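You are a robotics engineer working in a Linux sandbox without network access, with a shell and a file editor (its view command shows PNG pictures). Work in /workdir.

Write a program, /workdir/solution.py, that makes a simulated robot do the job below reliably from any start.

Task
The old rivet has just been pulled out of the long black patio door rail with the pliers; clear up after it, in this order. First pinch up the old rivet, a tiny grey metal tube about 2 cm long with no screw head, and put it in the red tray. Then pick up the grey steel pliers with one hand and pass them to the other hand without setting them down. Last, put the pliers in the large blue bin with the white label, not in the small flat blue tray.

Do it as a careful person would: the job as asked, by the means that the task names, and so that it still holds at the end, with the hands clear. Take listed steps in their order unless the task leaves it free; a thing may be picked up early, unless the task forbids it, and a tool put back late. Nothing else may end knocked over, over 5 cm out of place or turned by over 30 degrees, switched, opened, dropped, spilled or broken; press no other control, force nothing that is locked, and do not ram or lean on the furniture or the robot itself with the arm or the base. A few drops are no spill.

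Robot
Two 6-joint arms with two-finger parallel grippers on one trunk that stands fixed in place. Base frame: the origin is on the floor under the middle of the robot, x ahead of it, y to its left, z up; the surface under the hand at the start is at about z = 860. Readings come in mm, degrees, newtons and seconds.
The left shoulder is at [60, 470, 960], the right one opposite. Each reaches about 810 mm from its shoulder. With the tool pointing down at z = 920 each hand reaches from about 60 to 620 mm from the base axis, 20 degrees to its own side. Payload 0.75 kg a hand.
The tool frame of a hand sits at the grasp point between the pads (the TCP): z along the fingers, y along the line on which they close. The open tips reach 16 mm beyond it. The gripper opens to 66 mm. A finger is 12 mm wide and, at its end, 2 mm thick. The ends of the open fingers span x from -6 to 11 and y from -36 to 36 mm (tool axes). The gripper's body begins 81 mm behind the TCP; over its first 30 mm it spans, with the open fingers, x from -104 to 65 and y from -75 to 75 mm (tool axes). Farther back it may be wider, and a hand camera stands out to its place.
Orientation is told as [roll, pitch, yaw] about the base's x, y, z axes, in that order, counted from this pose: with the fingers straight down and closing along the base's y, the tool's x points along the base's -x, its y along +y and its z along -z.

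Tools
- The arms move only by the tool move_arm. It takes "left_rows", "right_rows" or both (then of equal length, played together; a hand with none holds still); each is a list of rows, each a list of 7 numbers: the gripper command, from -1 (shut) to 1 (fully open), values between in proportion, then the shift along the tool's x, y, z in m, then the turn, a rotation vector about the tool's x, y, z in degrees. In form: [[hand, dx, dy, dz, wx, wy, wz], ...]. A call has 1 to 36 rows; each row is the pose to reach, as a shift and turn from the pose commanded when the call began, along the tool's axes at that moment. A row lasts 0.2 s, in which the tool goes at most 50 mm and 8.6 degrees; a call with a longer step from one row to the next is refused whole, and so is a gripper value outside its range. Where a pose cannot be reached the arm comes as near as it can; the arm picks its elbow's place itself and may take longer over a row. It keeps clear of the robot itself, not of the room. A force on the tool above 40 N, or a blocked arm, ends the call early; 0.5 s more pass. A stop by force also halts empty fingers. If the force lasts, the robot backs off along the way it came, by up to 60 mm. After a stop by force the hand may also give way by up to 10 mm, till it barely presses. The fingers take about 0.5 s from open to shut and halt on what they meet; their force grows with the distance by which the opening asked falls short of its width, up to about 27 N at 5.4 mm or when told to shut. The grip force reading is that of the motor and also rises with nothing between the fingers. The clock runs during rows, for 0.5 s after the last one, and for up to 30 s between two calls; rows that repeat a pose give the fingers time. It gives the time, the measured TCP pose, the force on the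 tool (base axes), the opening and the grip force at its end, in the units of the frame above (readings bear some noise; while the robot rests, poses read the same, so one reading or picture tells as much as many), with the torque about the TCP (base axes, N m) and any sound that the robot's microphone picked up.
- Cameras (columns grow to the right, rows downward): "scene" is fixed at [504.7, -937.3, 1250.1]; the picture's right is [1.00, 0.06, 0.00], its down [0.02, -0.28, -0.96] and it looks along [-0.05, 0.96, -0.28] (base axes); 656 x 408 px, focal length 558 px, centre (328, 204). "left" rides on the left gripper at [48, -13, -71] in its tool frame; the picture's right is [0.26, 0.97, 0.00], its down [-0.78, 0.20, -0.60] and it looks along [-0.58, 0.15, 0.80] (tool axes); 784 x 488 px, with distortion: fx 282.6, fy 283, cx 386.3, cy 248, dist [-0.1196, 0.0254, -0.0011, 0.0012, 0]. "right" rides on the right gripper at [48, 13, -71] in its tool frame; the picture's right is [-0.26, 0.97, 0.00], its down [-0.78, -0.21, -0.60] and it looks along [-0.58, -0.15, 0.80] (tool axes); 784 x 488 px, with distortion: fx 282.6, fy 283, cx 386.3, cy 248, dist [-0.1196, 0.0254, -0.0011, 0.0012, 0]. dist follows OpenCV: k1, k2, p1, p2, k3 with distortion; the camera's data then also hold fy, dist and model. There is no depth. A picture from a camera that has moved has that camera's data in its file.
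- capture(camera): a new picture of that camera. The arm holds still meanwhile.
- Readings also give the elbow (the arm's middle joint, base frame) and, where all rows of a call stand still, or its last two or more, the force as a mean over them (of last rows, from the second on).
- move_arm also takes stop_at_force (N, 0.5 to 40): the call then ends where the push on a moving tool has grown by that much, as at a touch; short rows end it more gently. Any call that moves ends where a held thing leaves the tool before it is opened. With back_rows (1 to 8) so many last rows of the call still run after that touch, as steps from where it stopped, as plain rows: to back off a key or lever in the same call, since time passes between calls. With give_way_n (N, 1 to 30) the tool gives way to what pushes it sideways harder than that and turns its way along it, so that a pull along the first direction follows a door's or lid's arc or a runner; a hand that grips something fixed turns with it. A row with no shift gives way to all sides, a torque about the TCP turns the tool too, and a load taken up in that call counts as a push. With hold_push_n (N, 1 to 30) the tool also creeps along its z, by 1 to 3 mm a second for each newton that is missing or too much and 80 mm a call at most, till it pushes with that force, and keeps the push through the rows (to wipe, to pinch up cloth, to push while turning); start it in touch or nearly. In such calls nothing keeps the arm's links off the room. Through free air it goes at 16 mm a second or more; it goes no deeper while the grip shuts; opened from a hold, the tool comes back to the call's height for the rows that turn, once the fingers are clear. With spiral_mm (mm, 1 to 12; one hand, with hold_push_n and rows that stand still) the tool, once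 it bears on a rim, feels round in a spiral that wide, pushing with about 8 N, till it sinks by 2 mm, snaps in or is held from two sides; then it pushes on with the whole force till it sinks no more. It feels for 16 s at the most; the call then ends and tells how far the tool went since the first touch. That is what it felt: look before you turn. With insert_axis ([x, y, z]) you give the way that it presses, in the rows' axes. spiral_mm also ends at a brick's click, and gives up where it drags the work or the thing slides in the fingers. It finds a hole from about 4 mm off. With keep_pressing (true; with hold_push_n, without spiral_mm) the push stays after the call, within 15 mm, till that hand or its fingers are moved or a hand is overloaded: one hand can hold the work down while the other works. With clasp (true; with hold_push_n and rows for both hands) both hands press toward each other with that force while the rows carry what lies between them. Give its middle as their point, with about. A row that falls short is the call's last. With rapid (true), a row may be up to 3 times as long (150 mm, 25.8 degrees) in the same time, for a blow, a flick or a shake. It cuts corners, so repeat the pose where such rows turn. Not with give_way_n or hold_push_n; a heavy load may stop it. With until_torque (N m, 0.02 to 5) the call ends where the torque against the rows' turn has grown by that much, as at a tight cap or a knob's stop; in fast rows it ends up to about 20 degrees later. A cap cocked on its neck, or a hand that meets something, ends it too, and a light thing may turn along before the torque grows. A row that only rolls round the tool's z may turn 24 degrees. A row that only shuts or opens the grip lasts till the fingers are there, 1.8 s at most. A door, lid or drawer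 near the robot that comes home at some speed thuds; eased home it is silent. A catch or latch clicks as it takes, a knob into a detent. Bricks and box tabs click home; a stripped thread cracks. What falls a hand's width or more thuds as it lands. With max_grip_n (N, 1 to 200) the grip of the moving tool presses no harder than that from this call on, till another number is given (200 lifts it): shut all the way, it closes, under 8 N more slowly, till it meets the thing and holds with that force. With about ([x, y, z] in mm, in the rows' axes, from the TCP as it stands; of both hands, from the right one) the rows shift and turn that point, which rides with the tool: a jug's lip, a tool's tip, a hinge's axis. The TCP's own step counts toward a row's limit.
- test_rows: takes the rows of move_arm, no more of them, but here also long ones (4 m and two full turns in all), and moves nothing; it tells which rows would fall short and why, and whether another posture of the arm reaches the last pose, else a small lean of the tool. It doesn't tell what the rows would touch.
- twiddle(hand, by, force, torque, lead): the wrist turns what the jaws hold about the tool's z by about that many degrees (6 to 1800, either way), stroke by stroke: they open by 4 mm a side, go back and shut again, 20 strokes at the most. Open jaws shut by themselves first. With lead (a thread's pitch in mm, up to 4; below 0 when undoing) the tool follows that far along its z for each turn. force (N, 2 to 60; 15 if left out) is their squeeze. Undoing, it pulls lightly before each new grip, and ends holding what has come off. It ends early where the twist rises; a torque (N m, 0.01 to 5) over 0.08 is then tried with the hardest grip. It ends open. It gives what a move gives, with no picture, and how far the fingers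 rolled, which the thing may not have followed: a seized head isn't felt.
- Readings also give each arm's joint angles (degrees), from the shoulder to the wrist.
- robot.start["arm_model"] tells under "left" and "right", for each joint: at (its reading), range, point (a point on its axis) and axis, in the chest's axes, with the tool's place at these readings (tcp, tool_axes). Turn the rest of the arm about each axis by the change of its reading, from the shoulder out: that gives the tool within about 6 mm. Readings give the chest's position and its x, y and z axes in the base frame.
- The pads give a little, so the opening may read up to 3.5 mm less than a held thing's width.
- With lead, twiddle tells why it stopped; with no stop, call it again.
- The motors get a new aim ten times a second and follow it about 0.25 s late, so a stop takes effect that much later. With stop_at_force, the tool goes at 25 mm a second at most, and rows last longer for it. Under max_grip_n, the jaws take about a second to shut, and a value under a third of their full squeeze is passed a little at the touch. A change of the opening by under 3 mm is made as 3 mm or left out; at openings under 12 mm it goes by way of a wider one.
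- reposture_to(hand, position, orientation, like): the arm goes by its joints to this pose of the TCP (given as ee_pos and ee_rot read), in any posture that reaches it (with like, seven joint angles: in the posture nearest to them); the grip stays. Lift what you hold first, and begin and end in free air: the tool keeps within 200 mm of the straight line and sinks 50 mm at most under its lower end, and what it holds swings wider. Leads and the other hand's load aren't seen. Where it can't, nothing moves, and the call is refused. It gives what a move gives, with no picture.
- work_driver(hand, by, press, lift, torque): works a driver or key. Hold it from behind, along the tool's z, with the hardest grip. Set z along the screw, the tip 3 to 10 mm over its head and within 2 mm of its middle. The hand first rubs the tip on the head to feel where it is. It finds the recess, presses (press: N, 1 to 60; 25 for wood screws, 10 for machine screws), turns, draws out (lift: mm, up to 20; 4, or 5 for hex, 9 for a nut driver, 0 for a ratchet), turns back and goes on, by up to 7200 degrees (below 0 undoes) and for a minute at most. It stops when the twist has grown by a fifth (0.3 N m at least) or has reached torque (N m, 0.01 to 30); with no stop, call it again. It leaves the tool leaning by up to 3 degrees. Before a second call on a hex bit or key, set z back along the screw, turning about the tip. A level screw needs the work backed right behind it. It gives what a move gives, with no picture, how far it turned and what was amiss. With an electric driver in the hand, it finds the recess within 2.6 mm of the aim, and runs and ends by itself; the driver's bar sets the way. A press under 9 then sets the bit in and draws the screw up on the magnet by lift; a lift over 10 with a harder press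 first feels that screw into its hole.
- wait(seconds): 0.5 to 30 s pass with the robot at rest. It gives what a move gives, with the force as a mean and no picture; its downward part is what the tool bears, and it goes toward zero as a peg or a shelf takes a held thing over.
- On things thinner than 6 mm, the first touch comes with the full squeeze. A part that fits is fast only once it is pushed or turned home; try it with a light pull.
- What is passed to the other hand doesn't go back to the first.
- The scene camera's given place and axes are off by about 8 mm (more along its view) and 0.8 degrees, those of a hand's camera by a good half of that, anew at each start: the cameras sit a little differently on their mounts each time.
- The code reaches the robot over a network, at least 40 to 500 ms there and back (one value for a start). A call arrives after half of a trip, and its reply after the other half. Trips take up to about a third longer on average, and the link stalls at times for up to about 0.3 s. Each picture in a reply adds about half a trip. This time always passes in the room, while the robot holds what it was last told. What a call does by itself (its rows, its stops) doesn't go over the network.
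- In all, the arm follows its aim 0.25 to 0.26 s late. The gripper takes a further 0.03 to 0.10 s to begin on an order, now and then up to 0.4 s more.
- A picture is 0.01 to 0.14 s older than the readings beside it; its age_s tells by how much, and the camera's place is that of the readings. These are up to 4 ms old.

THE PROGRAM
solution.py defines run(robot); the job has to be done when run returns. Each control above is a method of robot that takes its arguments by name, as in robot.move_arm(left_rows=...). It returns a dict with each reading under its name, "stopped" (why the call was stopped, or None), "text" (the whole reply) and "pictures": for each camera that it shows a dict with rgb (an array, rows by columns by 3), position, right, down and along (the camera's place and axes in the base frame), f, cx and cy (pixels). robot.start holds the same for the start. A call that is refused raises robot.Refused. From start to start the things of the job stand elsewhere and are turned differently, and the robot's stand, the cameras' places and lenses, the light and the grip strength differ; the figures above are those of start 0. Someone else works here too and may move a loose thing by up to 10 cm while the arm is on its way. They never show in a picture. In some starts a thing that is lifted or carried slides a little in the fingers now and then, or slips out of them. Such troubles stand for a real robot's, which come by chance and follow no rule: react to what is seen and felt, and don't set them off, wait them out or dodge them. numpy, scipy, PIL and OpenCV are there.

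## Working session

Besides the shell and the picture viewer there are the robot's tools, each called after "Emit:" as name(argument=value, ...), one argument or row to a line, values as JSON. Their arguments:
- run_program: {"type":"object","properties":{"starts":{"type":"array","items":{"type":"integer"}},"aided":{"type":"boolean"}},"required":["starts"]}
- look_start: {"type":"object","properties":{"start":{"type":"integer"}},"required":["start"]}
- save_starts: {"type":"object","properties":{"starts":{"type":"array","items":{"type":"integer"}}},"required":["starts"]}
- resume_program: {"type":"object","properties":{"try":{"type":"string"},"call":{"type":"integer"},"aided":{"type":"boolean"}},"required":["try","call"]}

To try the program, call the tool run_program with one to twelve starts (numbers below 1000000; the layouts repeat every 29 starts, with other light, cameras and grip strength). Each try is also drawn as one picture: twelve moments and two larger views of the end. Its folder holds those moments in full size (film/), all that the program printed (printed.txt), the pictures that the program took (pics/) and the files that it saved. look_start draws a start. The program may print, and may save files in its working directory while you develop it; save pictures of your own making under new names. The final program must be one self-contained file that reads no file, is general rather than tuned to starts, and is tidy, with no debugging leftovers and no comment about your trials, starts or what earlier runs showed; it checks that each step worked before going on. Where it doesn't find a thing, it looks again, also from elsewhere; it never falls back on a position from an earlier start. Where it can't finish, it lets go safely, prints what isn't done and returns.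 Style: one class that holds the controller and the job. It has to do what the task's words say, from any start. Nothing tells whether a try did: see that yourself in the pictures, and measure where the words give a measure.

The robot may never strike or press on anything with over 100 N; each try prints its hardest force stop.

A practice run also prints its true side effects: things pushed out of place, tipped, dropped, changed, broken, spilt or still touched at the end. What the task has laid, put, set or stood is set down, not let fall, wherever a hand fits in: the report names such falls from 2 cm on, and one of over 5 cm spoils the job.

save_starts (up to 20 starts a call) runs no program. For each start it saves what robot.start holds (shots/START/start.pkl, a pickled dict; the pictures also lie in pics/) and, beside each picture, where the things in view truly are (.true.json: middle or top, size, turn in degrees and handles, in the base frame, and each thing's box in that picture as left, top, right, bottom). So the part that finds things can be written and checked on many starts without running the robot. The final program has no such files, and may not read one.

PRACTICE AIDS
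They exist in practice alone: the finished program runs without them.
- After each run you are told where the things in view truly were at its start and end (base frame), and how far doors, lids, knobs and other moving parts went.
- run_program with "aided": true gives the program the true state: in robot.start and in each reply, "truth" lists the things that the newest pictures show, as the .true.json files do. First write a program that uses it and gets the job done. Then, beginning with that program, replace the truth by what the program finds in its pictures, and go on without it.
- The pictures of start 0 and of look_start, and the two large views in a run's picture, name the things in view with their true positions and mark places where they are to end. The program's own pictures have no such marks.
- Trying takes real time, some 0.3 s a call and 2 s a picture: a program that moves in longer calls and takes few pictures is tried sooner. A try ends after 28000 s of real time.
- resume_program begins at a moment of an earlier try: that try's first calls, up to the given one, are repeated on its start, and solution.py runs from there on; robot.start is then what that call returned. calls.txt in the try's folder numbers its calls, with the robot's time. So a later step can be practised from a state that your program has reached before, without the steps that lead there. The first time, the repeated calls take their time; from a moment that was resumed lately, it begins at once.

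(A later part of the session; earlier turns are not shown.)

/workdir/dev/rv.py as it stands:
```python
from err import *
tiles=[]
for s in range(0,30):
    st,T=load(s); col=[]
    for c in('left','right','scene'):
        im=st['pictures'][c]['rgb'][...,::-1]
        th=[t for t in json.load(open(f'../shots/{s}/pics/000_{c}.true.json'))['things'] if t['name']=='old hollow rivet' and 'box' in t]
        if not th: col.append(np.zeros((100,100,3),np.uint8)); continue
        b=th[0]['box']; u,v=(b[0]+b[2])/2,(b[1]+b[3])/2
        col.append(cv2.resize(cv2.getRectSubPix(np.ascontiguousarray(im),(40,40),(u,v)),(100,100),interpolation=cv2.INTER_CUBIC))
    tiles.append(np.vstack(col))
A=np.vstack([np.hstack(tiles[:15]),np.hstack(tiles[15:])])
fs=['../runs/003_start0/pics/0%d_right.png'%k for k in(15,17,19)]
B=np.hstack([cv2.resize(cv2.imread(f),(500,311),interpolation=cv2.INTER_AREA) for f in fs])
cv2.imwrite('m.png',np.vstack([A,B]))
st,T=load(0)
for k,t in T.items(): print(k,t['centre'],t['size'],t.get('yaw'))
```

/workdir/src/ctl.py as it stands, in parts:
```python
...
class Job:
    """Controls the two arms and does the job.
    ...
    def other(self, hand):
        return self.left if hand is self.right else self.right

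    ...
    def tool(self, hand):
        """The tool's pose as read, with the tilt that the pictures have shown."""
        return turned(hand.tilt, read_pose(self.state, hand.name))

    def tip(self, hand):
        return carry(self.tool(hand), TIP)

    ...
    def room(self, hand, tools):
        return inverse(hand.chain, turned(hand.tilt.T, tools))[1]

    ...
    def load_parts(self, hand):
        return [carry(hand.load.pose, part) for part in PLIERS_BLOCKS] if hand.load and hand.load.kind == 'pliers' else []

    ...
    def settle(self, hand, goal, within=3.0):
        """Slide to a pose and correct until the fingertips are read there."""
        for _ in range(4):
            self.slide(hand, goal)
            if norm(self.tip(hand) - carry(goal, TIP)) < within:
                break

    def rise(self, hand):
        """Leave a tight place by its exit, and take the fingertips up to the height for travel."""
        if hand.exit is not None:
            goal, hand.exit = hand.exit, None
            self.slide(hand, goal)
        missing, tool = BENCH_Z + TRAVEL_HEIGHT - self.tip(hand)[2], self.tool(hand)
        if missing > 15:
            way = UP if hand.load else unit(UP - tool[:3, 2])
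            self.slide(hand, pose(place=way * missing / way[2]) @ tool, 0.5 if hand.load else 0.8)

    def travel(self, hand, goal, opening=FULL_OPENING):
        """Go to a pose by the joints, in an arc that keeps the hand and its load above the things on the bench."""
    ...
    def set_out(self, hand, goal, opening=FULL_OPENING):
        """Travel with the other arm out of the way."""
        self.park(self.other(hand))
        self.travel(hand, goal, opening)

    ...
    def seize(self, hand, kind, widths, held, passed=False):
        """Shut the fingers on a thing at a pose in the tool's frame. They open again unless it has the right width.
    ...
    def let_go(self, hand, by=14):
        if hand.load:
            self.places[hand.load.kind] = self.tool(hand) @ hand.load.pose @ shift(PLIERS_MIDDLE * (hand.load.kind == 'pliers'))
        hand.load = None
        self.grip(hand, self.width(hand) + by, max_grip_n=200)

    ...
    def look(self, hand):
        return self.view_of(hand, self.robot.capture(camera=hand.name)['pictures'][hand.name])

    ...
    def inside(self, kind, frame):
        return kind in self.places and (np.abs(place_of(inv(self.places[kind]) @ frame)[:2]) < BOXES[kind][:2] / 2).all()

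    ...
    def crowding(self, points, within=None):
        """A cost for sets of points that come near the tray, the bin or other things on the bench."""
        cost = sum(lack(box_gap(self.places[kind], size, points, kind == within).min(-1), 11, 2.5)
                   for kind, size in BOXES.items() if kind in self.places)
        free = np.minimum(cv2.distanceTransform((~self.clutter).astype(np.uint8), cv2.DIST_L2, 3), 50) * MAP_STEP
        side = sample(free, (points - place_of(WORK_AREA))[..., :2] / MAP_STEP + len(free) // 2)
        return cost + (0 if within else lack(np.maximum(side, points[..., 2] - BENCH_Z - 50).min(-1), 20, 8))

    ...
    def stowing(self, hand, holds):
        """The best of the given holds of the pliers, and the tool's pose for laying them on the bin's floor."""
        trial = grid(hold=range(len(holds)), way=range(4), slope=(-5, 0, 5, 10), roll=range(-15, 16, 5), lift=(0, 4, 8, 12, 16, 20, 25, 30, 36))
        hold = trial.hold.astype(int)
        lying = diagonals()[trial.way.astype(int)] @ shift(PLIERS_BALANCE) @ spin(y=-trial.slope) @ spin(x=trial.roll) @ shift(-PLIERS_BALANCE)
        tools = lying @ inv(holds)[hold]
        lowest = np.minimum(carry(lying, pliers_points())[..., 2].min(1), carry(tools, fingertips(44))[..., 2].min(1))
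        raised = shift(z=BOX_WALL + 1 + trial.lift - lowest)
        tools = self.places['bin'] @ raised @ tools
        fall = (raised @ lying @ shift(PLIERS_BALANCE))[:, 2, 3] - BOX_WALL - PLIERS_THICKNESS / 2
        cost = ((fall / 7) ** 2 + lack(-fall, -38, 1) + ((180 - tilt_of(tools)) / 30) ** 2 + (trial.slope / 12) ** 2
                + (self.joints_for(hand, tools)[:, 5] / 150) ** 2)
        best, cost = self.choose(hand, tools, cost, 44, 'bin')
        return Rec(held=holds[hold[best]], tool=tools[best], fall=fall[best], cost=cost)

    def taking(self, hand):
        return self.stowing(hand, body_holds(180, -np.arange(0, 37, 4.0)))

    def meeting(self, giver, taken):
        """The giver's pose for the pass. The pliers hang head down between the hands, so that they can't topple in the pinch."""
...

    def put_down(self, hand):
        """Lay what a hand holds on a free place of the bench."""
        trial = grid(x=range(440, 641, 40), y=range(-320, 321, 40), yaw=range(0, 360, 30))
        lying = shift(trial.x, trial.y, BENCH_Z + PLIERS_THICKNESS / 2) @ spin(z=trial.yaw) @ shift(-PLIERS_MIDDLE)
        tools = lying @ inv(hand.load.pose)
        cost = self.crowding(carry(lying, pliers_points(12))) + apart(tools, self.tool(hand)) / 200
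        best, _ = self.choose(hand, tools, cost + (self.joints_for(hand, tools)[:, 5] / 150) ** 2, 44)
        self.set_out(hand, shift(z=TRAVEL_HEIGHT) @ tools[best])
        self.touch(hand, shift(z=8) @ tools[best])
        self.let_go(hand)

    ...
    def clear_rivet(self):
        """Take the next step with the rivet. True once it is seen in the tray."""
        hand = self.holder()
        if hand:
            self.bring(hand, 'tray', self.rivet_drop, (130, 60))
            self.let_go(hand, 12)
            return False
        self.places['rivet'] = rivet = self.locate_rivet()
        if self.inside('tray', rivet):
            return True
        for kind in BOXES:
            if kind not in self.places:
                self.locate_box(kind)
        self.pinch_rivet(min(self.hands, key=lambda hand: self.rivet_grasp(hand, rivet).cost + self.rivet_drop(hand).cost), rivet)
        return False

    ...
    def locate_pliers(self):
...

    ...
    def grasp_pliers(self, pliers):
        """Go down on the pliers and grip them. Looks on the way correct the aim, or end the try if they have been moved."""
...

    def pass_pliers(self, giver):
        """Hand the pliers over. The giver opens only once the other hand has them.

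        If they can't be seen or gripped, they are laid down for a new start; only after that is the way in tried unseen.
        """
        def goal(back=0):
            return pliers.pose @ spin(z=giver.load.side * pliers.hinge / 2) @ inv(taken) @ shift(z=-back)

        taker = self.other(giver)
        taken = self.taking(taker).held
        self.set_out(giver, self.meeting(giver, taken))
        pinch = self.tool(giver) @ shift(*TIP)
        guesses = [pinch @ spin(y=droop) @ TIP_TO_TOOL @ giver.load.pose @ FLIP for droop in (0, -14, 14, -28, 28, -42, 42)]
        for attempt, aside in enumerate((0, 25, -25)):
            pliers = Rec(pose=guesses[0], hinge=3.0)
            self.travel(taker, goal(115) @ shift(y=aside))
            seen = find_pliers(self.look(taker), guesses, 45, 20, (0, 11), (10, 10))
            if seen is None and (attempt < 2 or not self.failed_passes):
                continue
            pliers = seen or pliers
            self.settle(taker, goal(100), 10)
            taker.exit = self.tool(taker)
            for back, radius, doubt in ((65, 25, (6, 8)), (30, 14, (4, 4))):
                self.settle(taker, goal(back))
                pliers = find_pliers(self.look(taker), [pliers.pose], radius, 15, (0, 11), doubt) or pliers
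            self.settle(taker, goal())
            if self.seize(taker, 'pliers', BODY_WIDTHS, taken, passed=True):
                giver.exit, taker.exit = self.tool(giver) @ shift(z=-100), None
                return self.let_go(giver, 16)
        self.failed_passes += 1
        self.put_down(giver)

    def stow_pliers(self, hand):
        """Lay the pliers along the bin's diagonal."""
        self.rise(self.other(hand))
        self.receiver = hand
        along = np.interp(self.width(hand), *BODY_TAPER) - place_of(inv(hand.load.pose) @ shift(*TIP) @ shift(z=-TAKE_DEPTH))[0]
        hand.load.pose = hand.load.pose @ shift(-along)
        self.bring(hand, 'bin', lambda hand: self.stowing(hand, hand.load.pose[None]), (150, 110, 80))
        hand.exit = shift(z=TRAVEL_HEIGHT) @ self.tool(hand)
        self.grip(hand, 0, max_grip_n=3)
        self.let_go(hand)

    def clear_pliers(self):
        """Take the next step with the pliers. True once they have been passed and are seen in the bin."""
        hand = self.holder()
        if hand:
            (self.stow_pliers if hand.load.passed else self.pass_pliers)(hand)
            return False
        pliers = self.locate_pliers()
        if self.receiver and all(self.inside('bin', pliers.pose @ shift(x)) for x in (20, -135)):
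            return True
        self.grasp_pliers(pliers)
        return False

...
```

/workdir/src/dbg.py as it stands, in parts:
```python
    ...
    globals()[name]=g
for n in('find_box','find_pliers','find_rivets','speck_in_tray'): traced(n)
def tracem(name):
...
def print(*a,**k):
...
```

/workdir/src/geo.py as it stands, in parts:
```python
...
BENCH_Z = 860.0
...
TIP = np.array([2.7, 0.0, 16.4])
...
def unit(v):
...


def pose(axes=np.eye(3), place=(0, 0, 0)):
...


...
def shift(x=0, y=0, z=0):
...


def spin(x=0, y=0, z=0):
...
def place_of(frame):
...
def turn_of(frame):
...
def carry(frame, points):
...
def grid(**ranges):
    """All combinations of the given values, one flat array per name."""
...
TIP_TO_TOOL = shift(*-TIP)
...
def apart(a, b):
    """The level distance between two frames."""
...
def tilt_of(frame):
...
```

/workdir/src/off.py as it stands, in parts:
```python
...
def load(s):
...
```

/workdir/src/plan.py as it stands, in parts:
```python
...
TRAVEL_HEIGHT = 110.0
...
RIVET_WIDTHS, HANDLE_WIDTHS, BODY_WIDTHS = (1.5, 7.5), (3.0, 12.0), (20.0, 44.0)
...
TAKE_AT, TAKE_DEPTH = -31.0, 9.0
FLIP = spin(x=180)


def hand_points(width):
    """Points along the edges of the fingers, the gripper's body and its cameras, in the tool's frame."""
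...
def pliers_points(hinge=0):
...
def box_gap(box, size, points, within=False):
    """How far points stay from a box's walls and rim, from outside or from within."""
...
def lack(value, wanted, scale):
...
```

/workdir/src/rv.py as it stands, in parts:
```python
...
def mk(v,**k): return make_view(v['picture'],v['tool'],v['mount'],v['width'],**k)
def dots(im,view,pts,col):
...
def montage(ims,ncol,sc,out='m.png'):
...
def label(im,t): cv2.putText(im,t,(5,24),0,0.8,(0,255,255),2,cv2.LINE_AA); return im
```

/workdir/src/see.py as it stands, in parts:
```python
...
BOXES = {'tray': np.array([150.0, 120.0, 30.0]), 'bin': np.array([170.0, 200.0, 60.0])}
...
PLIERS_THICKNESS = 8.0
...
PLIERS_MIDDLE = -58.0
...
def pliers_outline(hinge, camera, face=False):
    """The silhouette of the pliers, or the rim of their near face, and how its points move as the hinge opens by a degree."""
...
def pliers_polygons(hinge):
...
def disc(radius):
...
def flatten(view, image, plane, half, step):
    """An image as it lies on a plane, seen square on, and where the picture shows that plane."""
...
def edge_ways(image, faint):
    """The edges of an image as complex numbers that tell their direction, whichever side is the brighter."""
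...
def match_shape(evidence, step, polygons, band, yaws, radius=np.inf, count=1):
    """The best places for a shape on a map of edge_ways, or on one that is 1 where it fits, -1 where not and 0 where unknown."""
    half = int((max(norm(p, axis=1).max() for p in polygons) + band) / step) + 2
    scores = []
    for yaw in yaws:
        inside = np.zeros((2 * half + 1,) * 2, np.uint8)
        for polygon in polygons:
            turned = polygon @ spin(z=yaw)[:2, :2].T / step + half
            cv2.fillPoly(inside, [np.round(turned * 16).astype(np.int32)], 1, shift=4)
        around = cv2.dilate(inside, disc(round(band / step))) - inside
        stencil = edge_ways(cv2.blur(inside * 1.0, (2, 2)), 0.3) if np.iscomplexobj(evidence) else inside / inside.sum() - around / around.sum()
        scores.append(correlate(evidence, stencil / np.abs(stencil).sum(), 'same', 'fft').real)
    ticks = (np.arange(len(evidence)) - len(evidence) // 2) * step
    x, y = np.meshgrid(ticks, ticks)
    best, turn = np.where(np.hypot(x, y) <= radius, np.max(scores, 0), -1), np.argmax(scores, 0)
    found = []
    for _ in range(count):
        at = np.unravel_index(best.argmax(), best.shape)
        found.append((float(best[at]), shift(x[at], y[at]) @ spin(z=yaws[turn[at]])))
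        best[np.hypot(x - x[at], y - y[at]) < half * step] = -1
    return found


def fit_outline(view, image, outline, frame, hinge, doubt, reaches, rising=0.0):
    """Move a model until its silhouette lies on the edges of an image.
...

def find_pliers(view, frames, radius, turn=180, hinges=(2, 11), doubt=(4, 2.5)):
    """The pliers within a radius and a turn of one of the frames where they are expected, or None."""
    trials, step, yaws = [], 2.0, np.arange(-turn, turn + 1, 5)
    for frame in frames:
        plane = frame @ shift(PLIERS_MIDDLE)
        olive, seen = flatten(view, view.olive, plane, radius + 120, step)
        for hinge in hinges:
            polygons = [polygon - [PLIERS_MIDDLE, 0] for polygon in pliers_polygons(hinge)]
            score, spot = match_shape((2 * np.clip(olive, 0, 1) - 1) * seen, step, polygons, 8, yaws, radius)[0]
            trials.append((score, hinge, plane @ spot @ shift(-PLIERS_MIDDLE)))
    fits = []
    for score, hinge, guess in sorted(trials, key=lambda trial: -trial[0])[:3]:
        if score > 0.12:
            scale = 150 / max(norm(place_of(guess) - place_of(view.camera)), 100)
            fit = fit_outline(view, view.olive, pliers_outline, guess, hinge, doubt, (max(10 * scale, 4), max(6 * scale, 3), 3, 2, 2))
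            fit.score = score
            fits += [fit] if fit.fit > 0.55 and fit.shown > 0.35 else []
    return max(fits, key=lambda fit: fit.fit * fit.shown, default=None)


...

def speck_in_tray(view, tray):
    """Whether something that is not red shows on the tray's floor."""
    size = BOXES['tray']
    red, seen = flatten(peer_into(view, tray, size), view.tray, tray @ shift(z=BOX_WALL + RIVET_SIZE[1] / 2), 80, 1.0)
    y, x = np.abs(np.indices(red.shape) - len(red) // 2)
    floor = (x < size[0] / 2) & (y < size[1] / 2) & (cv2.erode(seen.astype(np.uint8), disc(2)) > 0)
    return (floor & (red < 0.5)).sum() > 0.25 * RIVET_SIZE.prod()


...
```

View /workdir/src/m.png

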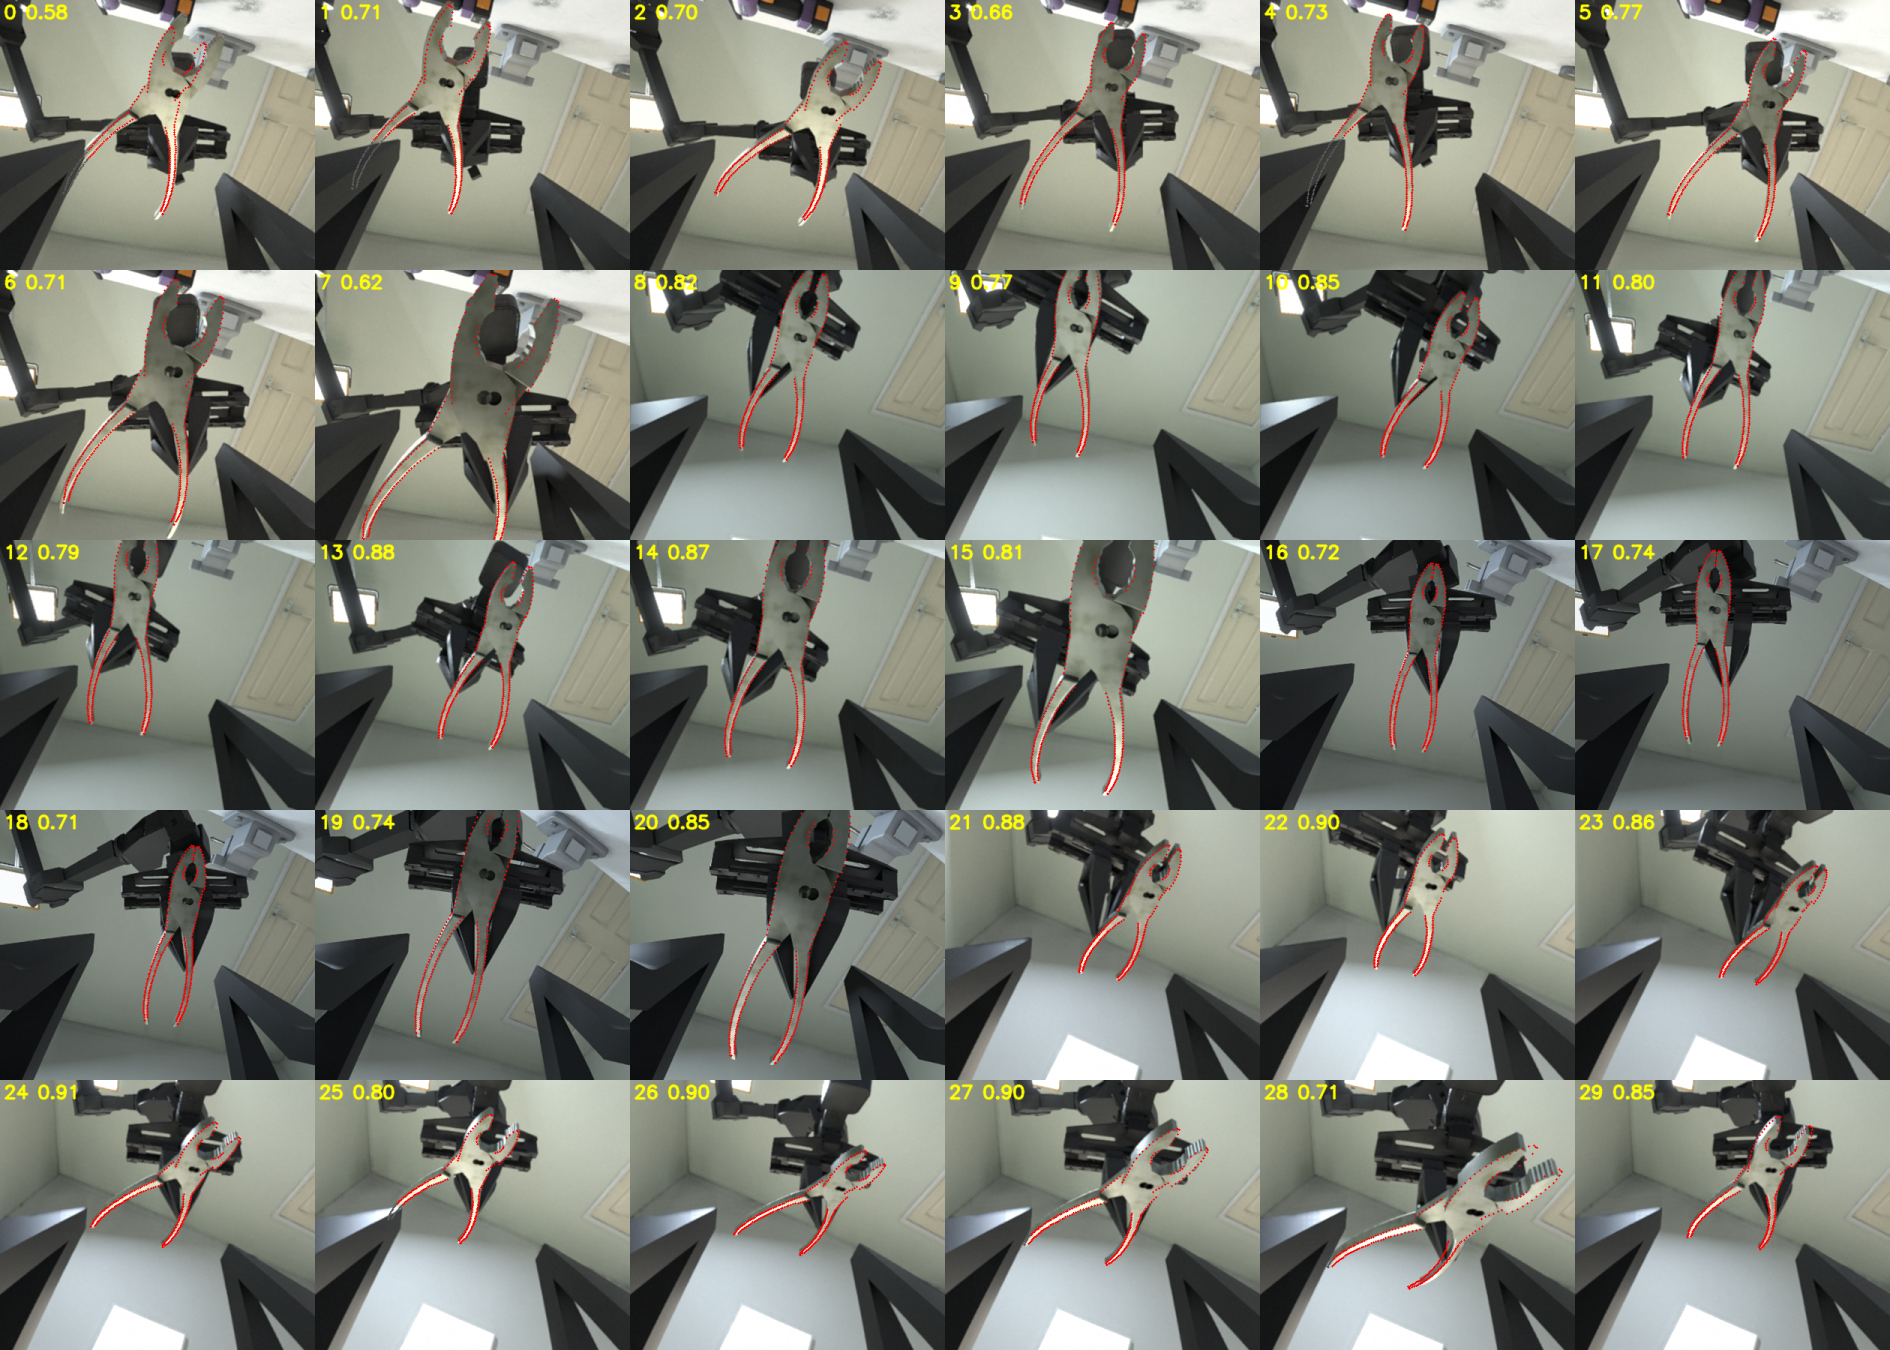

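```bash
cd /workdir/src; python3 - <<'E'
s=open('see.py').read()
a=s.index('def find_pliers'); b=s.index('def speck_in_tray')
s=s[:a]+'''def pliers_guesses(evidence, step, plane, radius, turn, hinges):
    """Rough poses of the pliers on a map of a plane, one for each opening of the hinge, the likeliest first."""
    guesses = []
    for hinge in hinges:
        polygons = [polygon - [PLIERS_MIDDLE, 0] for polygon in pliers_polygons(hinge)]
        score, spot = match_shape(evidence, step, polygons, 8, np.arange(-turn, turn + 1, 5), radius)[0]
        guesses.append(Rec(score=score, hinge=hinge, pose=plane @ spot @ shift(-PLIERS_MIDDLE)))
    return sorted(guesses, key=lambda guess: -guess.score)


def find_pliers(view, frames, radius, turn=180, hinges=(2, 11, 22), doubt=(4, 2.5)):
    """The pliers within a radius and a turn of one of the frames where they may lie, found by their colour, or None."""
    guesses, fits, step = [], [], 2.0
    for frame in frames:
        plane = frame @ shift(PLIERS_MIDDLE)
        olive, seen = flatten(view, view.olive, plane, radius + 120, step)
        guesses += pliers_guesses((2 * np.clip(olive, 0, 1) - 1) * seen, step, plane, radius, turn, hinges)
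    for guess in sorted(guesses, key=lambda guess: -guess.score)[:3]:
        if guess.score > 0.12:
            scale = 150 / max(norm(place_of(guess.pose) - place_of(view.camera)), 100)
            reaches = (max(10 * scale, 4), max(6 * scale, 3), 3, 2, 2)
            fits.append(fit_outline(view, view.olive, pliers_outline, guess.pose, guess.hinge, doubt, reaches))
    return max((fit for fit in fits if fit.fit > 0.55 and fit.shown > 0.35), key=lambda fit: fit.gain, default=None)


def find_held_pliers(view, frames, radius, turn, hinges, doubt):
    """The same for pliers in the air, found by their edges, as the walls behind them have their colour."""
    fits, step = [], 2.0
    for frame in frames:
        plane = frame @ shift(PLIERS_MIDDLE)
        light, seen = flatten(view, view.light, plane @ shift(z=PLIERS_THICKNESS / 2), radius + 120, step)
        edges = edge_ways(light, 0.04) * cv2.erode(seen.astype(np.uint8), disc(1))
        for guess in pliers_guesses(edges, step, plane, radius, turn, hinges)[:2]:
            fits.append(fit_outline(view, 3 * view.light, partial(pliers_outline, face=True), guess.pose, guess.hinge, doubt,
                                    (8, 6, 4, 3, 2, 2), rising=0.5))
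    return max((fit for fit in fits if fit.fit > 0.55 and fit.shown > 0.4), key=lambda fit: fit.gain, default=None)


def follow_held_pliers(view, pliers, radius):
    """A better pose for pliers in the air whose pose is roughly known; the known one if the view shows none."""
    trial = grid(depth=(-radius / 2, 0, radius / 2), droop=(-6, 0, 6))
    frames = pliers.pose @ shift(PLIERS_MIDDLE, 0, trial.depth) @ spin(y=trial.droop) @ shift(-PLIERS_MIDDLE)
    found = find_held_pliers(view, frames, radius, 5, (pliers.hinge,), (radius / 3, 4))
    return found if found and found.fit > 0.62 else pliers


'''+s[b:]
open('see.py','w').write(s)
E
cat > t20.py <<'E'
from rv import *
O=pickle.load(open('passes.pkl','rb'))
sel=[int(a) for a in sys.argv[1:]] or range(len(O))
ims=[]; prev=None
def d(f,o): 
    rel=inv(o['P'])@f.pose@shift(-31); return '%s %s h%.0f %.2f/%.0f'%(np.round(place_of(rel)+[31,0,0]).astype(int),np.round(turn_of(rel)).astype(int),f.hinge,f.fit,f.gain)
for i in sel:
    o=O[i]; view=mk(o['v']); pinch=o['P']@FLIP@inv(o['held'])@shift(*TIP)
    G=[pinch@spin(y=d)@TIP_TO_TOOL@o['held']@FLIP for d in range(-40,41,10)]
    far=-place_of(inv(o['P']@inv(o['taken']))@view.tool)[2]>90
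    if far:
        f0=find_held_pliers(view,G,50,20,(0,8,16,25),(12,8))
        if not f0: print(i,'None'); continue
        f=follow_held_pliers(view,f0,24)
    else:
        f0=prev; f=follow_held_pliers(view,f0,16)
    prev=f
    print(i,o['run'][-2:],o['v']['call'],'far ' if far else 'near',d(f0,o),'->',d(f,o) if f is not f0 else 'same')
    im=o['v']['picture']['rgb'][...,::-1].copy()
    dots(im,view,carry(f.pose,pliers_outline(f.hinge,inv(f.pose)@view.camera,True)[0]),(0,0,255))
    ims.append(label(im[:360,180:600].copy(),f"{i} {f.fit:.2f}"))
montage(ims,10,0.45)
E
python3 t20.py | sed 's/  */ /g; s/\[ /[/g'
```

```text
0 17 51 far [-12 -1 9] [6 -7 -6] h30 0.59/4 -> [-9 0 29] [6 -12 -6] h29 0.67/6
1 17 53 far [-6 0 42] [-1 -17 -7] h25 0.88/21 -> [-6 0 42] [-2 -17 -7] h25 0.89/22
2 17 55 far [-3 0 43] [-4 -18 -6] h25 0.79/15 -> [-5 -2 37] [-5 -16 -7] h26 0.82/18
3 17 82 far [-11 -2 15] [-1 -3 0] h27 0.66/11 -> [-10 -2 19] [-2 -3 -1] h26 0.69/14
4 17 84 far [-13 -1 19] [0 0 -1] h26 0.73/14 -> [-13 -1 19] [-2 -3 -1] h27 0.73/13
5 17 86 far [-8 -2 20] [-4 -2 0] h25 0.77/18 -> [-8 -2 19] [-4 -2 0] h25 0.78/19
6 17 89 near [-8 -2 19] [-4 -2 0] h25 0.78/19 -> [-9 -1 18] [-4 -1 -1] h26 0.86/30
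7 17 91 near [-9 -1 18] [-4 -1 -1] h26 0.86/30 -> [-7 -2 18] [-3 -1 -1] h25 0.85/31
8 26 46 far [5 -5 13] [-4 -4 -1] h7 0.82/16 -> [6 -5 13] [-4 -2 -1] h6 0.87/22
9 26 48 far [3 -6 12] [-5 -4 -2] h7 0.77/12 -> [3 -7 14] [-5 -5 -2] h7 0.78/13
10 26 50 far [6 -5 12] [-3 -4 -1] h7 0.85/19 -> [8 -4 15] [-3 -3 -1] h7 0.87/21
11 26 78 far [2 -3 6] [0 -4 2] h10 0.80/18 -> [2 -3 8] [-2 -3 2] h9 0.79/18
12 26 80 far [1 -4 8] [-2 -4 2] h10 0.79/17 -> [2 -4 10] [-3 -4 2] h9 0.78/17
13 26 82 far [4 -2 10] [-1 -5 3] h10 0.88/23 -> [4 -2 12] [-1 -6 3] h10 0.88/23
14 26 85 near [4 -2 12] [-1 -6 3] h10 0.88/23 -> [-1 -1 7] [-1 -4 2] h10 0.87/25
15 26 87 near [-1 -1 7] [-1 -4 2] h10 0.87/25 -> [-2 0 7] [-3 -3 2] h10 0.89/29
16 t8 47 far [-12 -10 5] [-5 -1 10] h0 0.71/13 -> [-12 -9 10] [-6 -3 10] h0 0.74/16
17 t8 49 far [-13 -9 4] [-4 -2 9] h1 0.72/15 -> [-13 -9 2] [-4 -1 9] h1 0.75/17
18 t8 51 far [-10 -8 5] [-2 -12 11] h1 0.73/14 -> [-10 -8 5] [-3 -12 11] h1 0.72/14
19 t8 54 near [-10 -8 5] [-3 -12 11] h1 0.72/14 -> [-13 -9 1] [-3 -3 10] h2 0.72/15
20 t8 56 near [-13 -9 1] [-3 -3 10] h2 0.72/15 -> [-11 -9 3] [-1 2 10] h0 0.85/25
21 10 47 far [-8 -29 -6] [3 4 -3] h6 0.88/16 -> [-6 -29 -5] [4 3 -2] h6 0.89/17
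22 10 49 far [3 -28 4] [5 2 -2] h5 0.90/19 -> [5 -27 6] [5 1 -2] h5 0.91/20
23 10 51 far [-11 -31 -10] [2 5 -3] h6 0.87/16 -> [-11 -31 -11] [3 6 -3] h6 0.87/16
24 10 80 far [-10 -19 -6] [4 3 -13] h24 0.91/19 -> [-13 -20 -7] [4 3 -13] h25 0.91/19
25 10 82 far [-13 -20 -6] [1 2 -12] h24 0.82/13 -> [-12 -20 -5] [1 1 -12] h24 0.83/14
26 10 84 far [9 -8 12] [4 -4 -7] h22 0.78/8 -> [15 -7 15] [6 -1 -9] h21 0.78/10
27 10 88 near [15 -7 15] [6 -1 -9] h21 0.78/10 -> [0 -13 5] [5 -1 -10] h23 0.78/11
28 10 90 near [0 -13 5] [5 -1 -10] h23 0.78/11 -> [-15 -20 -7] [3 3 -13] h24 0.95/32
29 10 124 far [3 -21 8] [4 -1 1] h22 0.86/14 -> [4 -21 9] [5 -1 1] h22 0.86/15
30 10 126 far [-8 -26 -1] [4 2 -1] h24 0.86/15 -> [-6 -26 0] [4 1 -1] h24 0.87/15
31 10 128 far [-7 -25 -2] [4 2 -1] h24 0.84/13 -> [-10 -27 -5] [4 2 -1] h24 0.86/15
32 10 132 near [-10 -27 -5] [4 2 -1] h24 0.86/15 -> [-11 -27 -6] [4 2 -1] h25 0.83/16
33 10 134 near [-11 -27 -6] [4 2 -1] h25 0.83/16 -> [-13 -28 -7] [4 2 -1] h25 0.75/18
34 10 172 far [-4 -21 -9] [2 8 -5] h25 0.82/16 -> [-6 -21 -12] [2 9 -5] h25 0.85/18
35 10 174 far [4 -19 0] [1 5 -4] h23 0.83/15 -> [4 -19 0] [2 5 -4] h23 0.83/16
36 10 176 far [-4 -21 -10] [1 7 -5] h24 0.89/19 -> [-6 -22 -11] [1 8 -5] h25 0.90/20
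37 10 179 near [-6 -22 -11] [1 8 -5] h25 0.90/20 -> [-7 -22 -11] [2 8 -5] h25 0.86/23
38 10 181 near [-7 -22 -11] [2 8 -5] h25 0.86/23 -> [-7 -22 -11] [2 7 -5] h25 0.82/26
39 10 210 far [-11 -25 -7] [4 2 -1] h24 0.84/15 -> [-14 -25 -9] [4 2 -1] h25 0.84/14
40 10 212 far [-2 -23 1] [4 0 -1] h23 0.88/15 -> [-12 -25 -6] [4 1 -1] h25 0.90/17
41 10 214 far [-6 -23 -4] [4 1 -1] h24 0.83/12 -> [-10 -25 -7] [4 2 -1] h24 0.86/14
42 10 218 near [-10 -25 -7] [4 2 -1] h24 0.86/14 -> [-13 -25 -8] [4 1 -1] h25 0.86/18
43 10 220 near [-13 -25 -8] [4 1 -1] h25 0.86/18 -> [-15 -26 -9] [4 1 -1] h25 0.77/18
44 10 253 far [-14 -17 -8] [3 3 -13] h-1 0.90/18 -> [-16 -18 -11] [3 4 -14] h-0 0.91/19
45 10 255 far [-18 -18 -12] [3 4 -14] h-0 0.88/16 -> [-12 -17 -5] [3 2 -13] h-0 0.89/17
46 10 257 far [-13 -17 -8] [2 3 -13] h-1 0.89/17 -> [-14 -17 -9] [2 3 -13] h-1 0.90/18
47 10 260 near [-14 -17 -9] [2 3 -13] h-1 0.90/18 -> [-18 -19 -12] [2 5 -14] h-1 0.91/22
48 10 262 near [-18 -19 -12] [2 5 -14] h-1 0.91/22 -> [-17 -19 -10] [2 4 -14] h-1 0.93/27
49 10 293 far [-15 -22 -7] [3 1 -1] h-0 0.88/16 -> [-16 -23 -8] [4 2 -1] h-0 0.88/15
50 10 295 far [-15 -24 -8] [3 2 -1] h-0 0.91/17 -> [-19 -24 -12] [3 3 -1] h0 0.93/19
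51 10 297 far [-15 -22 -9] [4 2 0] h-0 0.88/15 -> [-16 -23 -10] [4 3 0] h-0 0.88/15
52 10 301 near [-16 -23 -10] [4 3 0] h-0 0.88/15 -> [-18 -24 -12] [4 3 0] h0 0.87/18
53 10 303 near [-18 -24 -12] [4 3 0] h0 0.87/18 -> [-19 -25 -13] [4 3 0] h0 0.90/22
54 10 336 far [-11 -23 -5] [3 0 0] h2 0.86/14 -> [-9 -22 -3] [3 -1 0] h2 0.87/14
55 10 338 far [-12 -24 -6] [3 0 0] h3 0.91/17 -> [-15 -24 -9] [3 1 0] h3 0.92/18
56 10 340 far [-13 -23 -8] [2 1 0] h2 0.87/14 -> [-14 -24 -10] [3 2 0] h2 0.87/14
57 10 343 near [-14 -24 -10] [3 2 0] h2 0.87/14 -> [-15 -24 -9] [4 1 0] h3 0.88/16
58 10 345 near [-15 -24 -9] [4 1 0] h3 0.88/16 -> [-19 -26 -12] [3 2 0] h3 0.91/24
59 10 376 far [-13 -22 -6] [4 2 -12] h24 0.87/16 -> [-12 -22 -5] [4 1 -11] h24 0.90/18
60 10 378 far [-12 -22 -5] [3 0 -11] h24 0.85/14 -> [-8 -21 0] [4 0 -11] h24 0.84/13
61 10 380 far [-15 -23 -8] [4 2 -12] h24 0.91/20 -> [-14 -22 -7] [4 1 -12] h24 0.93/20
62 10 383 near [-14 -22 -7] [4 1 -12] h24 0.93/20 -> [-16 -23 -8] [4 1 -11] h25 0.91/23
63 10 385 near [-16 -23 -8] [4 1 -11] h25 0.91/23 -> [-16 -22 -7] [4 0 -11] h25 0.92/29
64 10 417 far [-15 -23 -7] [3 1 -7] h-0 0.87/15 -> [-16 -23 -8] [3 2 -7] h-0 0.87/15
65 10 419 far [-16 -24 -8] [2 2 -8] h-0 0.94/20 -> [-15 -23 -6] [3 1 -7] h-0 0.93/19
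66 10 421 far [-20 -25 -13] [2 3 -8] h-0 0.88/15 -> [-21 -25 -13] [2 3 -8] h-0 0.88/15
67 10 424 near [-21 -25 -13] [2 3 -8] h-0 0.88/15 -> [-20 -25 -11] [3 3 -8] h-0 0.90/20
68 10 426 near [-20 -25 -11] [3 3 -8] h-0 0.90/20 -> [-19 -26 -10] [2 3 -8] h-1 0.94/27
69 10 462 far [-9 -26 -6] [4 1 0] h0 0.93/19 -> [-9 -26 -6] [4 1 0] h0 0.93/19
70 10 464 far [-11 -27 -7] [4 1 -1] h0 0.92/19 -> [-14 -27 -11] [3 3 -1] h1 0.93/19
71 10 466 far [-21 -31 -18] [2 5 -2] h1 0.88/15 -> [-18 -30 -16] [3 4 -1] h1 0.88/15
72 10 470 near [-18 -30 -16] [3 4 -1] h1 0.88/15 -> [-16 -29 -14] [3 3 -1] h1 0.87/18
73 10 472 near [-16 -29 -14] [3 3 -1] h1 0.87/18 -> [-15 -29 -12] [4 3 -1] h1 0.91/24
74 10 506 far [-24 -26 -17] [2 3 -2] h3 0.86/14 -> [-27 -27 -20] [2 3 -2] h4 0.85/13
75 10 508 far [-15 -24 -6] [4 0 -1] h3 0.88/15 -> [-9 -23 -3] [5 0 -1] h2 0.89/14
76 10 510 far [-23 -26 -16] [2 2 -2] h3 0.86/14 -> [-18 -24 -11] [3 1 -1] h3 0.86/14
77 10 513 near [-18 -24 -11] [3 1 -1] h3 0.86/14 -> [-19 -25 -12] [3 1 -1] h3 0.88/18
78 10 515 near [-19 -25 -12] [3 1 -1] h3 0.88/18 -> [-19 -25 -13] [4 1 -1] h3 0.90/21
79 10 548 far [-3 -15 1] [6 -1 2] h4 0.87/15 -> [-10 -17 -6] [6 1 1] h5 0.88/14
80 10 550 far [-10 -19 -5] [5 0 1] h5 0.94/19 -> [-8 -19 -3] [5 0 1] h4 0.93/19
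81 10 552 far [-7 -15 -4] [6 0 2] h5 0.85/11 -> [-15 -18 -10] [5 -1 2] h6 0.87/14
82 10 555 near [-15 -18 -10] [5 -1 2] h6 0.87/14 -> [-19 -20 -13] [5 1 1] h6 0.90/19
83 10 557 near [-19 -20 -13] [5 1 1] h6 0.90/19 -> [-20 -20 -14] [4 1 1] h6 0.90/21
84 10 588 far [-19 -15 -6] [2 2 -13] h24 0.86/16 -> [-20 -15 -7] [2 2 -13] h24 0.88/17
85 10 590 far [-19 -16 -5] [1 1 -12] h24 0.83/12 -> [-21 -16 -6] [1 1 -12] h24 0.85/13
86 10 592 far [-22 -16 -8] [3 3 -14] h25 0.86/15 -> [-22 -16 -8] [4 3 -13] h25 0.87/15
87 10 595 near [-22 -16 -8] [4 3 -13] h25 0.87/15 -> [-23 -16 -8] [3 2 -13] h25 0.89/19
88 10 597 near [-23 -16 -8] [3 2 -13] h25 0.89/19 -> [-22 -16 -7] [3 2 -13] h24 0.93/26
89 10 630 far [-19 -24 -3] [3 2 -2] h24 0.85/14 -> [-14 -22 2] [3 1 -1] h24 0.86/14
90 10 632 far [-12 -23 5] [4 0 -1] h23 0.87/14 -> [-7 -22 8] [4 0 -1] h23 0.88/16
91 10 634 far [-20 -25 -5] [3 3 -3] h24 0.84/13 -> [-18 -23 -2] [3 1 -1] h24 0.86/14
92 10 639 near [-18 -23 -2] [3 1 -1] h24 0.86/14 -> [-19 -24 -2] [3 1 -2] h24 0.87/18
93 10 641 near [-19 -24 -2] [3 1 -2] h24 0.87/18 -> [-23 -25 -4] [3 1 -2] h25 0.79/19
```

```bash
cd /workdir/src; python3 - <<'E'
s=open('see.py').read()
s=s.replace("""        stencil = edge_ways(cv2.blur(inside * 1.0, (2, 2)), 0.3) if np.iscomplexobj(evidence) else inside / inside.sum() - around / around.sum()
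""","""        stencil = inside / inside.sum() - around / around.sum()
        if np.iscomplexobj(evidence):
            stencil = edge_ways(cv2.GaussianBlur(inside * 1.0, (0, 0), 0.5), 0.3)
""")
open('see.py','w').write(s)
s=open('ctl.py').read()
a=s.index('    def pass_pliers'); b=s.index('    def stow_pliers')
s=s[:a]+'''    def pass_pliers(self, giver):
        """Hand the pliers over. The giver opens only once the other hand has them.

        If they can't be seen or gripped, they are laid down for a new start; only after that is the way in tried unseen.
        """
        def goal(back=0):
            shut = shift(TAKE_AT) @ spin(z=giver.load.side * pliers.hinge / 2) @ shift(-TAKE_AT)
            return pliers.pose @ shut @ inv(taken) @ shift(z=-back)

        taker = self.other(giver)
        taken = self.taking(taker).held
        self.set_out(giver, self.meeting(giver, taken))
        pinch = self.tool(giver) @ shift(*TIP)
        guesses = pinch @ spin(y=np.arange(-40, 41, 10)) @ TIP_TO_TOOL @ giver.load.pose @ FLIP
        for attempt, aside in enumerate((0, 25, -25)):
            pliers = Rec(pose=self.tool(giver) @ giver.load.pose @ FLIP, hinge=3.0)
            self.travel(taker, goal(125) @ shift(y=aside))
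            view = self.look(taker)
            seen = find_held_pliers(view, guesses, 50, 20, (0, 8, 16, 25), (12, 8))
            if seen is None and (attempt < 2 or not self.failed_passes):
                continue
            pliers = follow_held_pliers(view, seen or pliers, 24)
            self.settle(taker, goal(100), 10)
            taker.exit = self.tool(taker)
            for back, radius in ((70, 24), (45, 16), (25, 10)):
                self.settle(taker, goal(back), 5)
                pliers = follow_held_pliers(self.look(taker), pliers, radius)
            self.settle(taker, goal())
            if self.seize(taker, 'pliers', BODY_WIDTHS, taken, passed=True):
                giver.exit, taker.exit = self.tool(giver) @ shift(z=-100), None
                return self.let_go(giver, 16)
        self.failed_passes += 1
        self.put_down(giver)
        if self.failed_passes > 3:
            raise LookupError('the other hand does not get hold of the pliers')

'''+s[b:]
s=s.replace('''        if hand:
            (self.stow_pliers if hand.load.passed else self.pass_pliers)(hand)
            return False
        pliers = self.locate_pliers()
        if self.receiver and all(self.inside('bin', pliers.pose @ shift(x)) for x in (20, -135)):
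            return True
        self.grasp_pliers(pliers)
        return False
''','''        if hand is None:
            pliers = self.locate_pliers()
            if self.receiver and all(self.inside('bin', pliers.pose @ shift(x)) for x in (20, -135)):
                return True
            self.grasp_pliers(pliers)
        elif hand.load.passed:
            self.stow_pliers(hand)
        elif self.taking(self.other(hand)).cost > self.taking(hand).cost + HOPELESS:
            self.put_down(hand, self.other(hand))
        else:
            self.pass_pliers(hand)
        return False
''')
s=s.replace('''        """Take the next step with the pliers. True once they have been passed and are seen in the bin."""''','''        """Take the next step with the pliers. True once they have been passed and are seen in the bin.

        Where the other hand could not reach the bin, they are laid down for it, so that the pass goes the other way.
        """''')
s=s.replace('''    def put_down(self, hand):
        """Lay what a hand holds on a free place of the bench."""
        trial = grid(x=range(440, 641, 40), y=range(-320, 321, 40), yaw=range(0, 360, 30))
''','''    def put_down(self, hand, next_hand=None):
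        """Lay what a hand holds on a free place of the bench, within reach of the hand that is to take it up again."""
        trial = grid(x=range(340, 641, 30), y=range(-330, 331, 30), yaw=range(0, 360, 30))
''')
s=s.replace('''        cost = self.crowding(carry(lying, pliers_points(12))) + apart(tools, self.tool(hand)) / 200
''','''        cost = self.crowding(carry(lying, pliers_points(25))) + apart(tools, self.tool(hand)) / 200
        cost += lack(560, apart(tools, pose(place=(next_hand or hand).chain.shoulder)), 30)
''')
s=s.replace('''        missing, tool = BENCH_Z + TRAVEL_HEIGHT - self.tip(hand)[2], self.tool(hand)
''','''        tool = self.tool(hand)
        missing = BENCH_Z + TRAVEL_HEIGHT + (30 if self.load_parts(hand) else 0) - self.tip(hand)[2]
''')
s=s.replace("slope=(-5, 0, 5, 10), roll=range(-15, 16, 5), lift=(0, 4, 8, 12, 16, 20, 25, 30, 36))","slope=(-5, 0, 5, 10, 16, 24), roll=range(-15, 16, 5),\n                     lift=(0, 4, 8, 12, 16, 20, 25, 30, 36))")
open('ctl.py','w').write(s)
s=open('plan.py').read()
s=s.replace("FLIP = spin(x=180)","FLIP = spin(x=180)\nHOPELESS = 300")
open('plan.py','w').write(s)
d=open('dbg.py').read()
d=d.replace("'find_pliers','find_rivets'","'find_pliers','find_held_pliers','find_rivets'")
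open('dbg.py','w').write(d)
E
cat > t21.py <<'E'
from off import load,tpl
from ctl import *
import time
np.set_printoptions(precision=0,suppress=True,linewidth=220)
st,T=load(10)
class R: start=st; Refused=RuntimeError
j=Job(R())
for yaw in (87,70,105):
  for d in (690,720,740,755,770,785,800):
    way=unit([475,-587,0]); p=j.left.chain.shoulder+way*d
    j.places['bin']=shift(p[0],p[1],860)@spin(z=yaw)
    t0=time.time(); t=j.taking(j.left)
    P=t.tool@t.held
    print(yaw,d,'fall %.0f cost %.0f lean %.0f tooltilt %.0f slope %.0f room %.0f gap %.1f'%(t.fall,t.cost,np.degrees(np.arcsin(t.held[2,0])),180-tilt_of(t.tool),np.degrees(np.arcsin(P[2,0])),j.room(j.left,t.tool),box_gap(j.places['bin'],BOXES['bin'],carry(t.tool,hand_points(44)),True).min()),'%.1fs'%(time.time()-t0))
E
python3 t21.py; cat off.py | head -30
```

```text
87 690 fall 23 cost 14 lean -36 tooltilt 26 slope 10 room 1 gap 7.8 0.1s
87 720 fall 29 cost 28 lean -36 tooltilt 36 slope -0 room 4 gap 3.7 0.1s
87 740 fall 38 cost 38 lean -36 tooltilt 41 slope -5 room 2 gap 5.0 0.1s
87 755 fall 39 cost 99 lean -36 tooltilt 43 slope -5 room -4 gap -4.3 0.1s
87 770 fall 22 cost 670 lean -36 tooltilt 43 slope -5 room -16 gap -18.4 0.1s
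87 785 fall 14 cost 2048 lean -36 tooltilt 43 slope -5 room -30 gap -26.0 0.1s
87 800 fall 14 cost 4328 lean -36 tooltilt 43 slope -5 room -45 gap -26.0 0.1s
70 690 fall 23 cost 14 lean -36 tooltilt 26 slope 10 room 8 gap 7.8 0.1s
70 720 fall 30 cost 25 lean -28 tooltilt 33 slope -5 room 2 gap 5.7 0.1s
70 740 fall 38 cost 38 lean -36 tooltilt 41 slope -5 room 5 gap 5.0 0.1s
70 755 fall 34 cost 123 lean -36 tooltilt 43 slope -5 room -5 gap -6.4 0.1s
70 770 fall 18 cost 813 lean -36 tooltilt 43 slope -5 room -17 gap -22.4 0.1s
70 785 fall 14 cost 2314 lean -36 tooltilt 43 slope -5 room -32 gap -26.4 0.1s
70 800 fall 14 cost 4718 lean -36 tooltilt 43 slope -5 room -47 gap -26.4 0.1s
105 690 fall 23 cost 24 lean -36 tooltilt 31 slope 5 room 3 gap 2.5 0.1s
105 720 fall 33 cost 41 lean -36 tooltilt 41 slope -5 room -0 gap 1.2 0.1s
105 740 fall 39 cost 72 lean -36 tooltilt 43 slope -5 room 5 gap -4.3 0.1s
105 755 fall 30 cost 253 lean -36 tooltilt 43 slope -5 room -9 gap -10.6 0.1s
105 770 fall 14 cost 1172 lean -36 tooltilt 43 slope -5 room -21 gap -26.0 0.1s
105 785 fall 14 cost 2937 lean -36 tooltilt 43 slope -5 room -36 gap -26.0 0.1s
105 800 fall 14 cost 5611 lean -36 tooltilt 43 slope -5 room -51 gap -26.0 0.1s
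import sys,time,pickle,json
from see import *
np.set_printoptions(precision=1,suppress=True,linewidth=200)
def load(s):
    st=pickle.load(open(f'/workdir/shots/{s}/start.pkl','rb')); T={}
    for c in ('scene','left','right'):
        for t in json.load(open(f'/workdir/shots/{s}/pics/000_{c}.true.json'))['things']: T[t['name']]=t
    return st,T
def startview(st,h):
    p=st['pictures'][h]; tool=read_pose(st,h); nom=inv(tool)@camera_of(p); m,q=calibrate_mount(p,nom,st[h+'_grip_width'])
    return make_view(p,tool@m,finger_mask(lens_of(p),m,st[h+'_grip_width'])),q,m,nom
def tpl(T):
    t=T['slip-joint pliers']; return shift(*t['centre'][:2],864)@spin(z=t['yaw'])@shift(58,6.5)@spin(z=-5.5)
if __name__=='__main__':
  for s in range(int(sys.argv[1]),int(sys.argv[2])):
    st,T=load(s)
    for h in('right','left'):
        v,q,m,nom=startview(st,h); t0=time.time(); out=f'{s} {h[0]} q{q:.2f}'; C=shift(550,-50,860); cor=None
        for k,n in(('tray','red scrap tray'),('bin','blue roller bin')):
            b=find_box(v,k,C,400); tt=shift(*T[n]['centre'][:2],860)@spin(z=T[n]['yaw'])
            if b is None: out+=f' | {k} none'; continue
            if np.cos(np.radians(yaw_of(b.pose)-yaw_of(tt)))<0: tt=tt@spin(z=180)
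            c=tt@inv(b.pose); tool=read_pose(st,h)
            out+=f' | {k} {b.score:.2f} {b.fit:.2f} {b.shown:.2f} {place_of(c@tool)-place_of(tool)}{turn_of(c)}'
        p=find_pliers(v,shift(600,-150,864),300)
        out+=' | pl '+('none' if p is None else f'{p.score:.2f} {p.fit:.2f} {p.shown:.2f} {place_of(p.pose)-place_of(tpl(T))} {turn_of(inv(tpl(T))@p.pose)[2]:.0f} h{p.hinge:.0f}')
        out+=' | rv '+' '.join(f"{r.score:.2f}:{norm(place_of(r.pose)-T['old hollow rivet']['centre']):.0f}({r.length:.0f}x{r.width:.0f})" for r in find_rivets(v,shift(450,0,860),260))
        print(out,f'{time.time()-t0:.1f}s')
```

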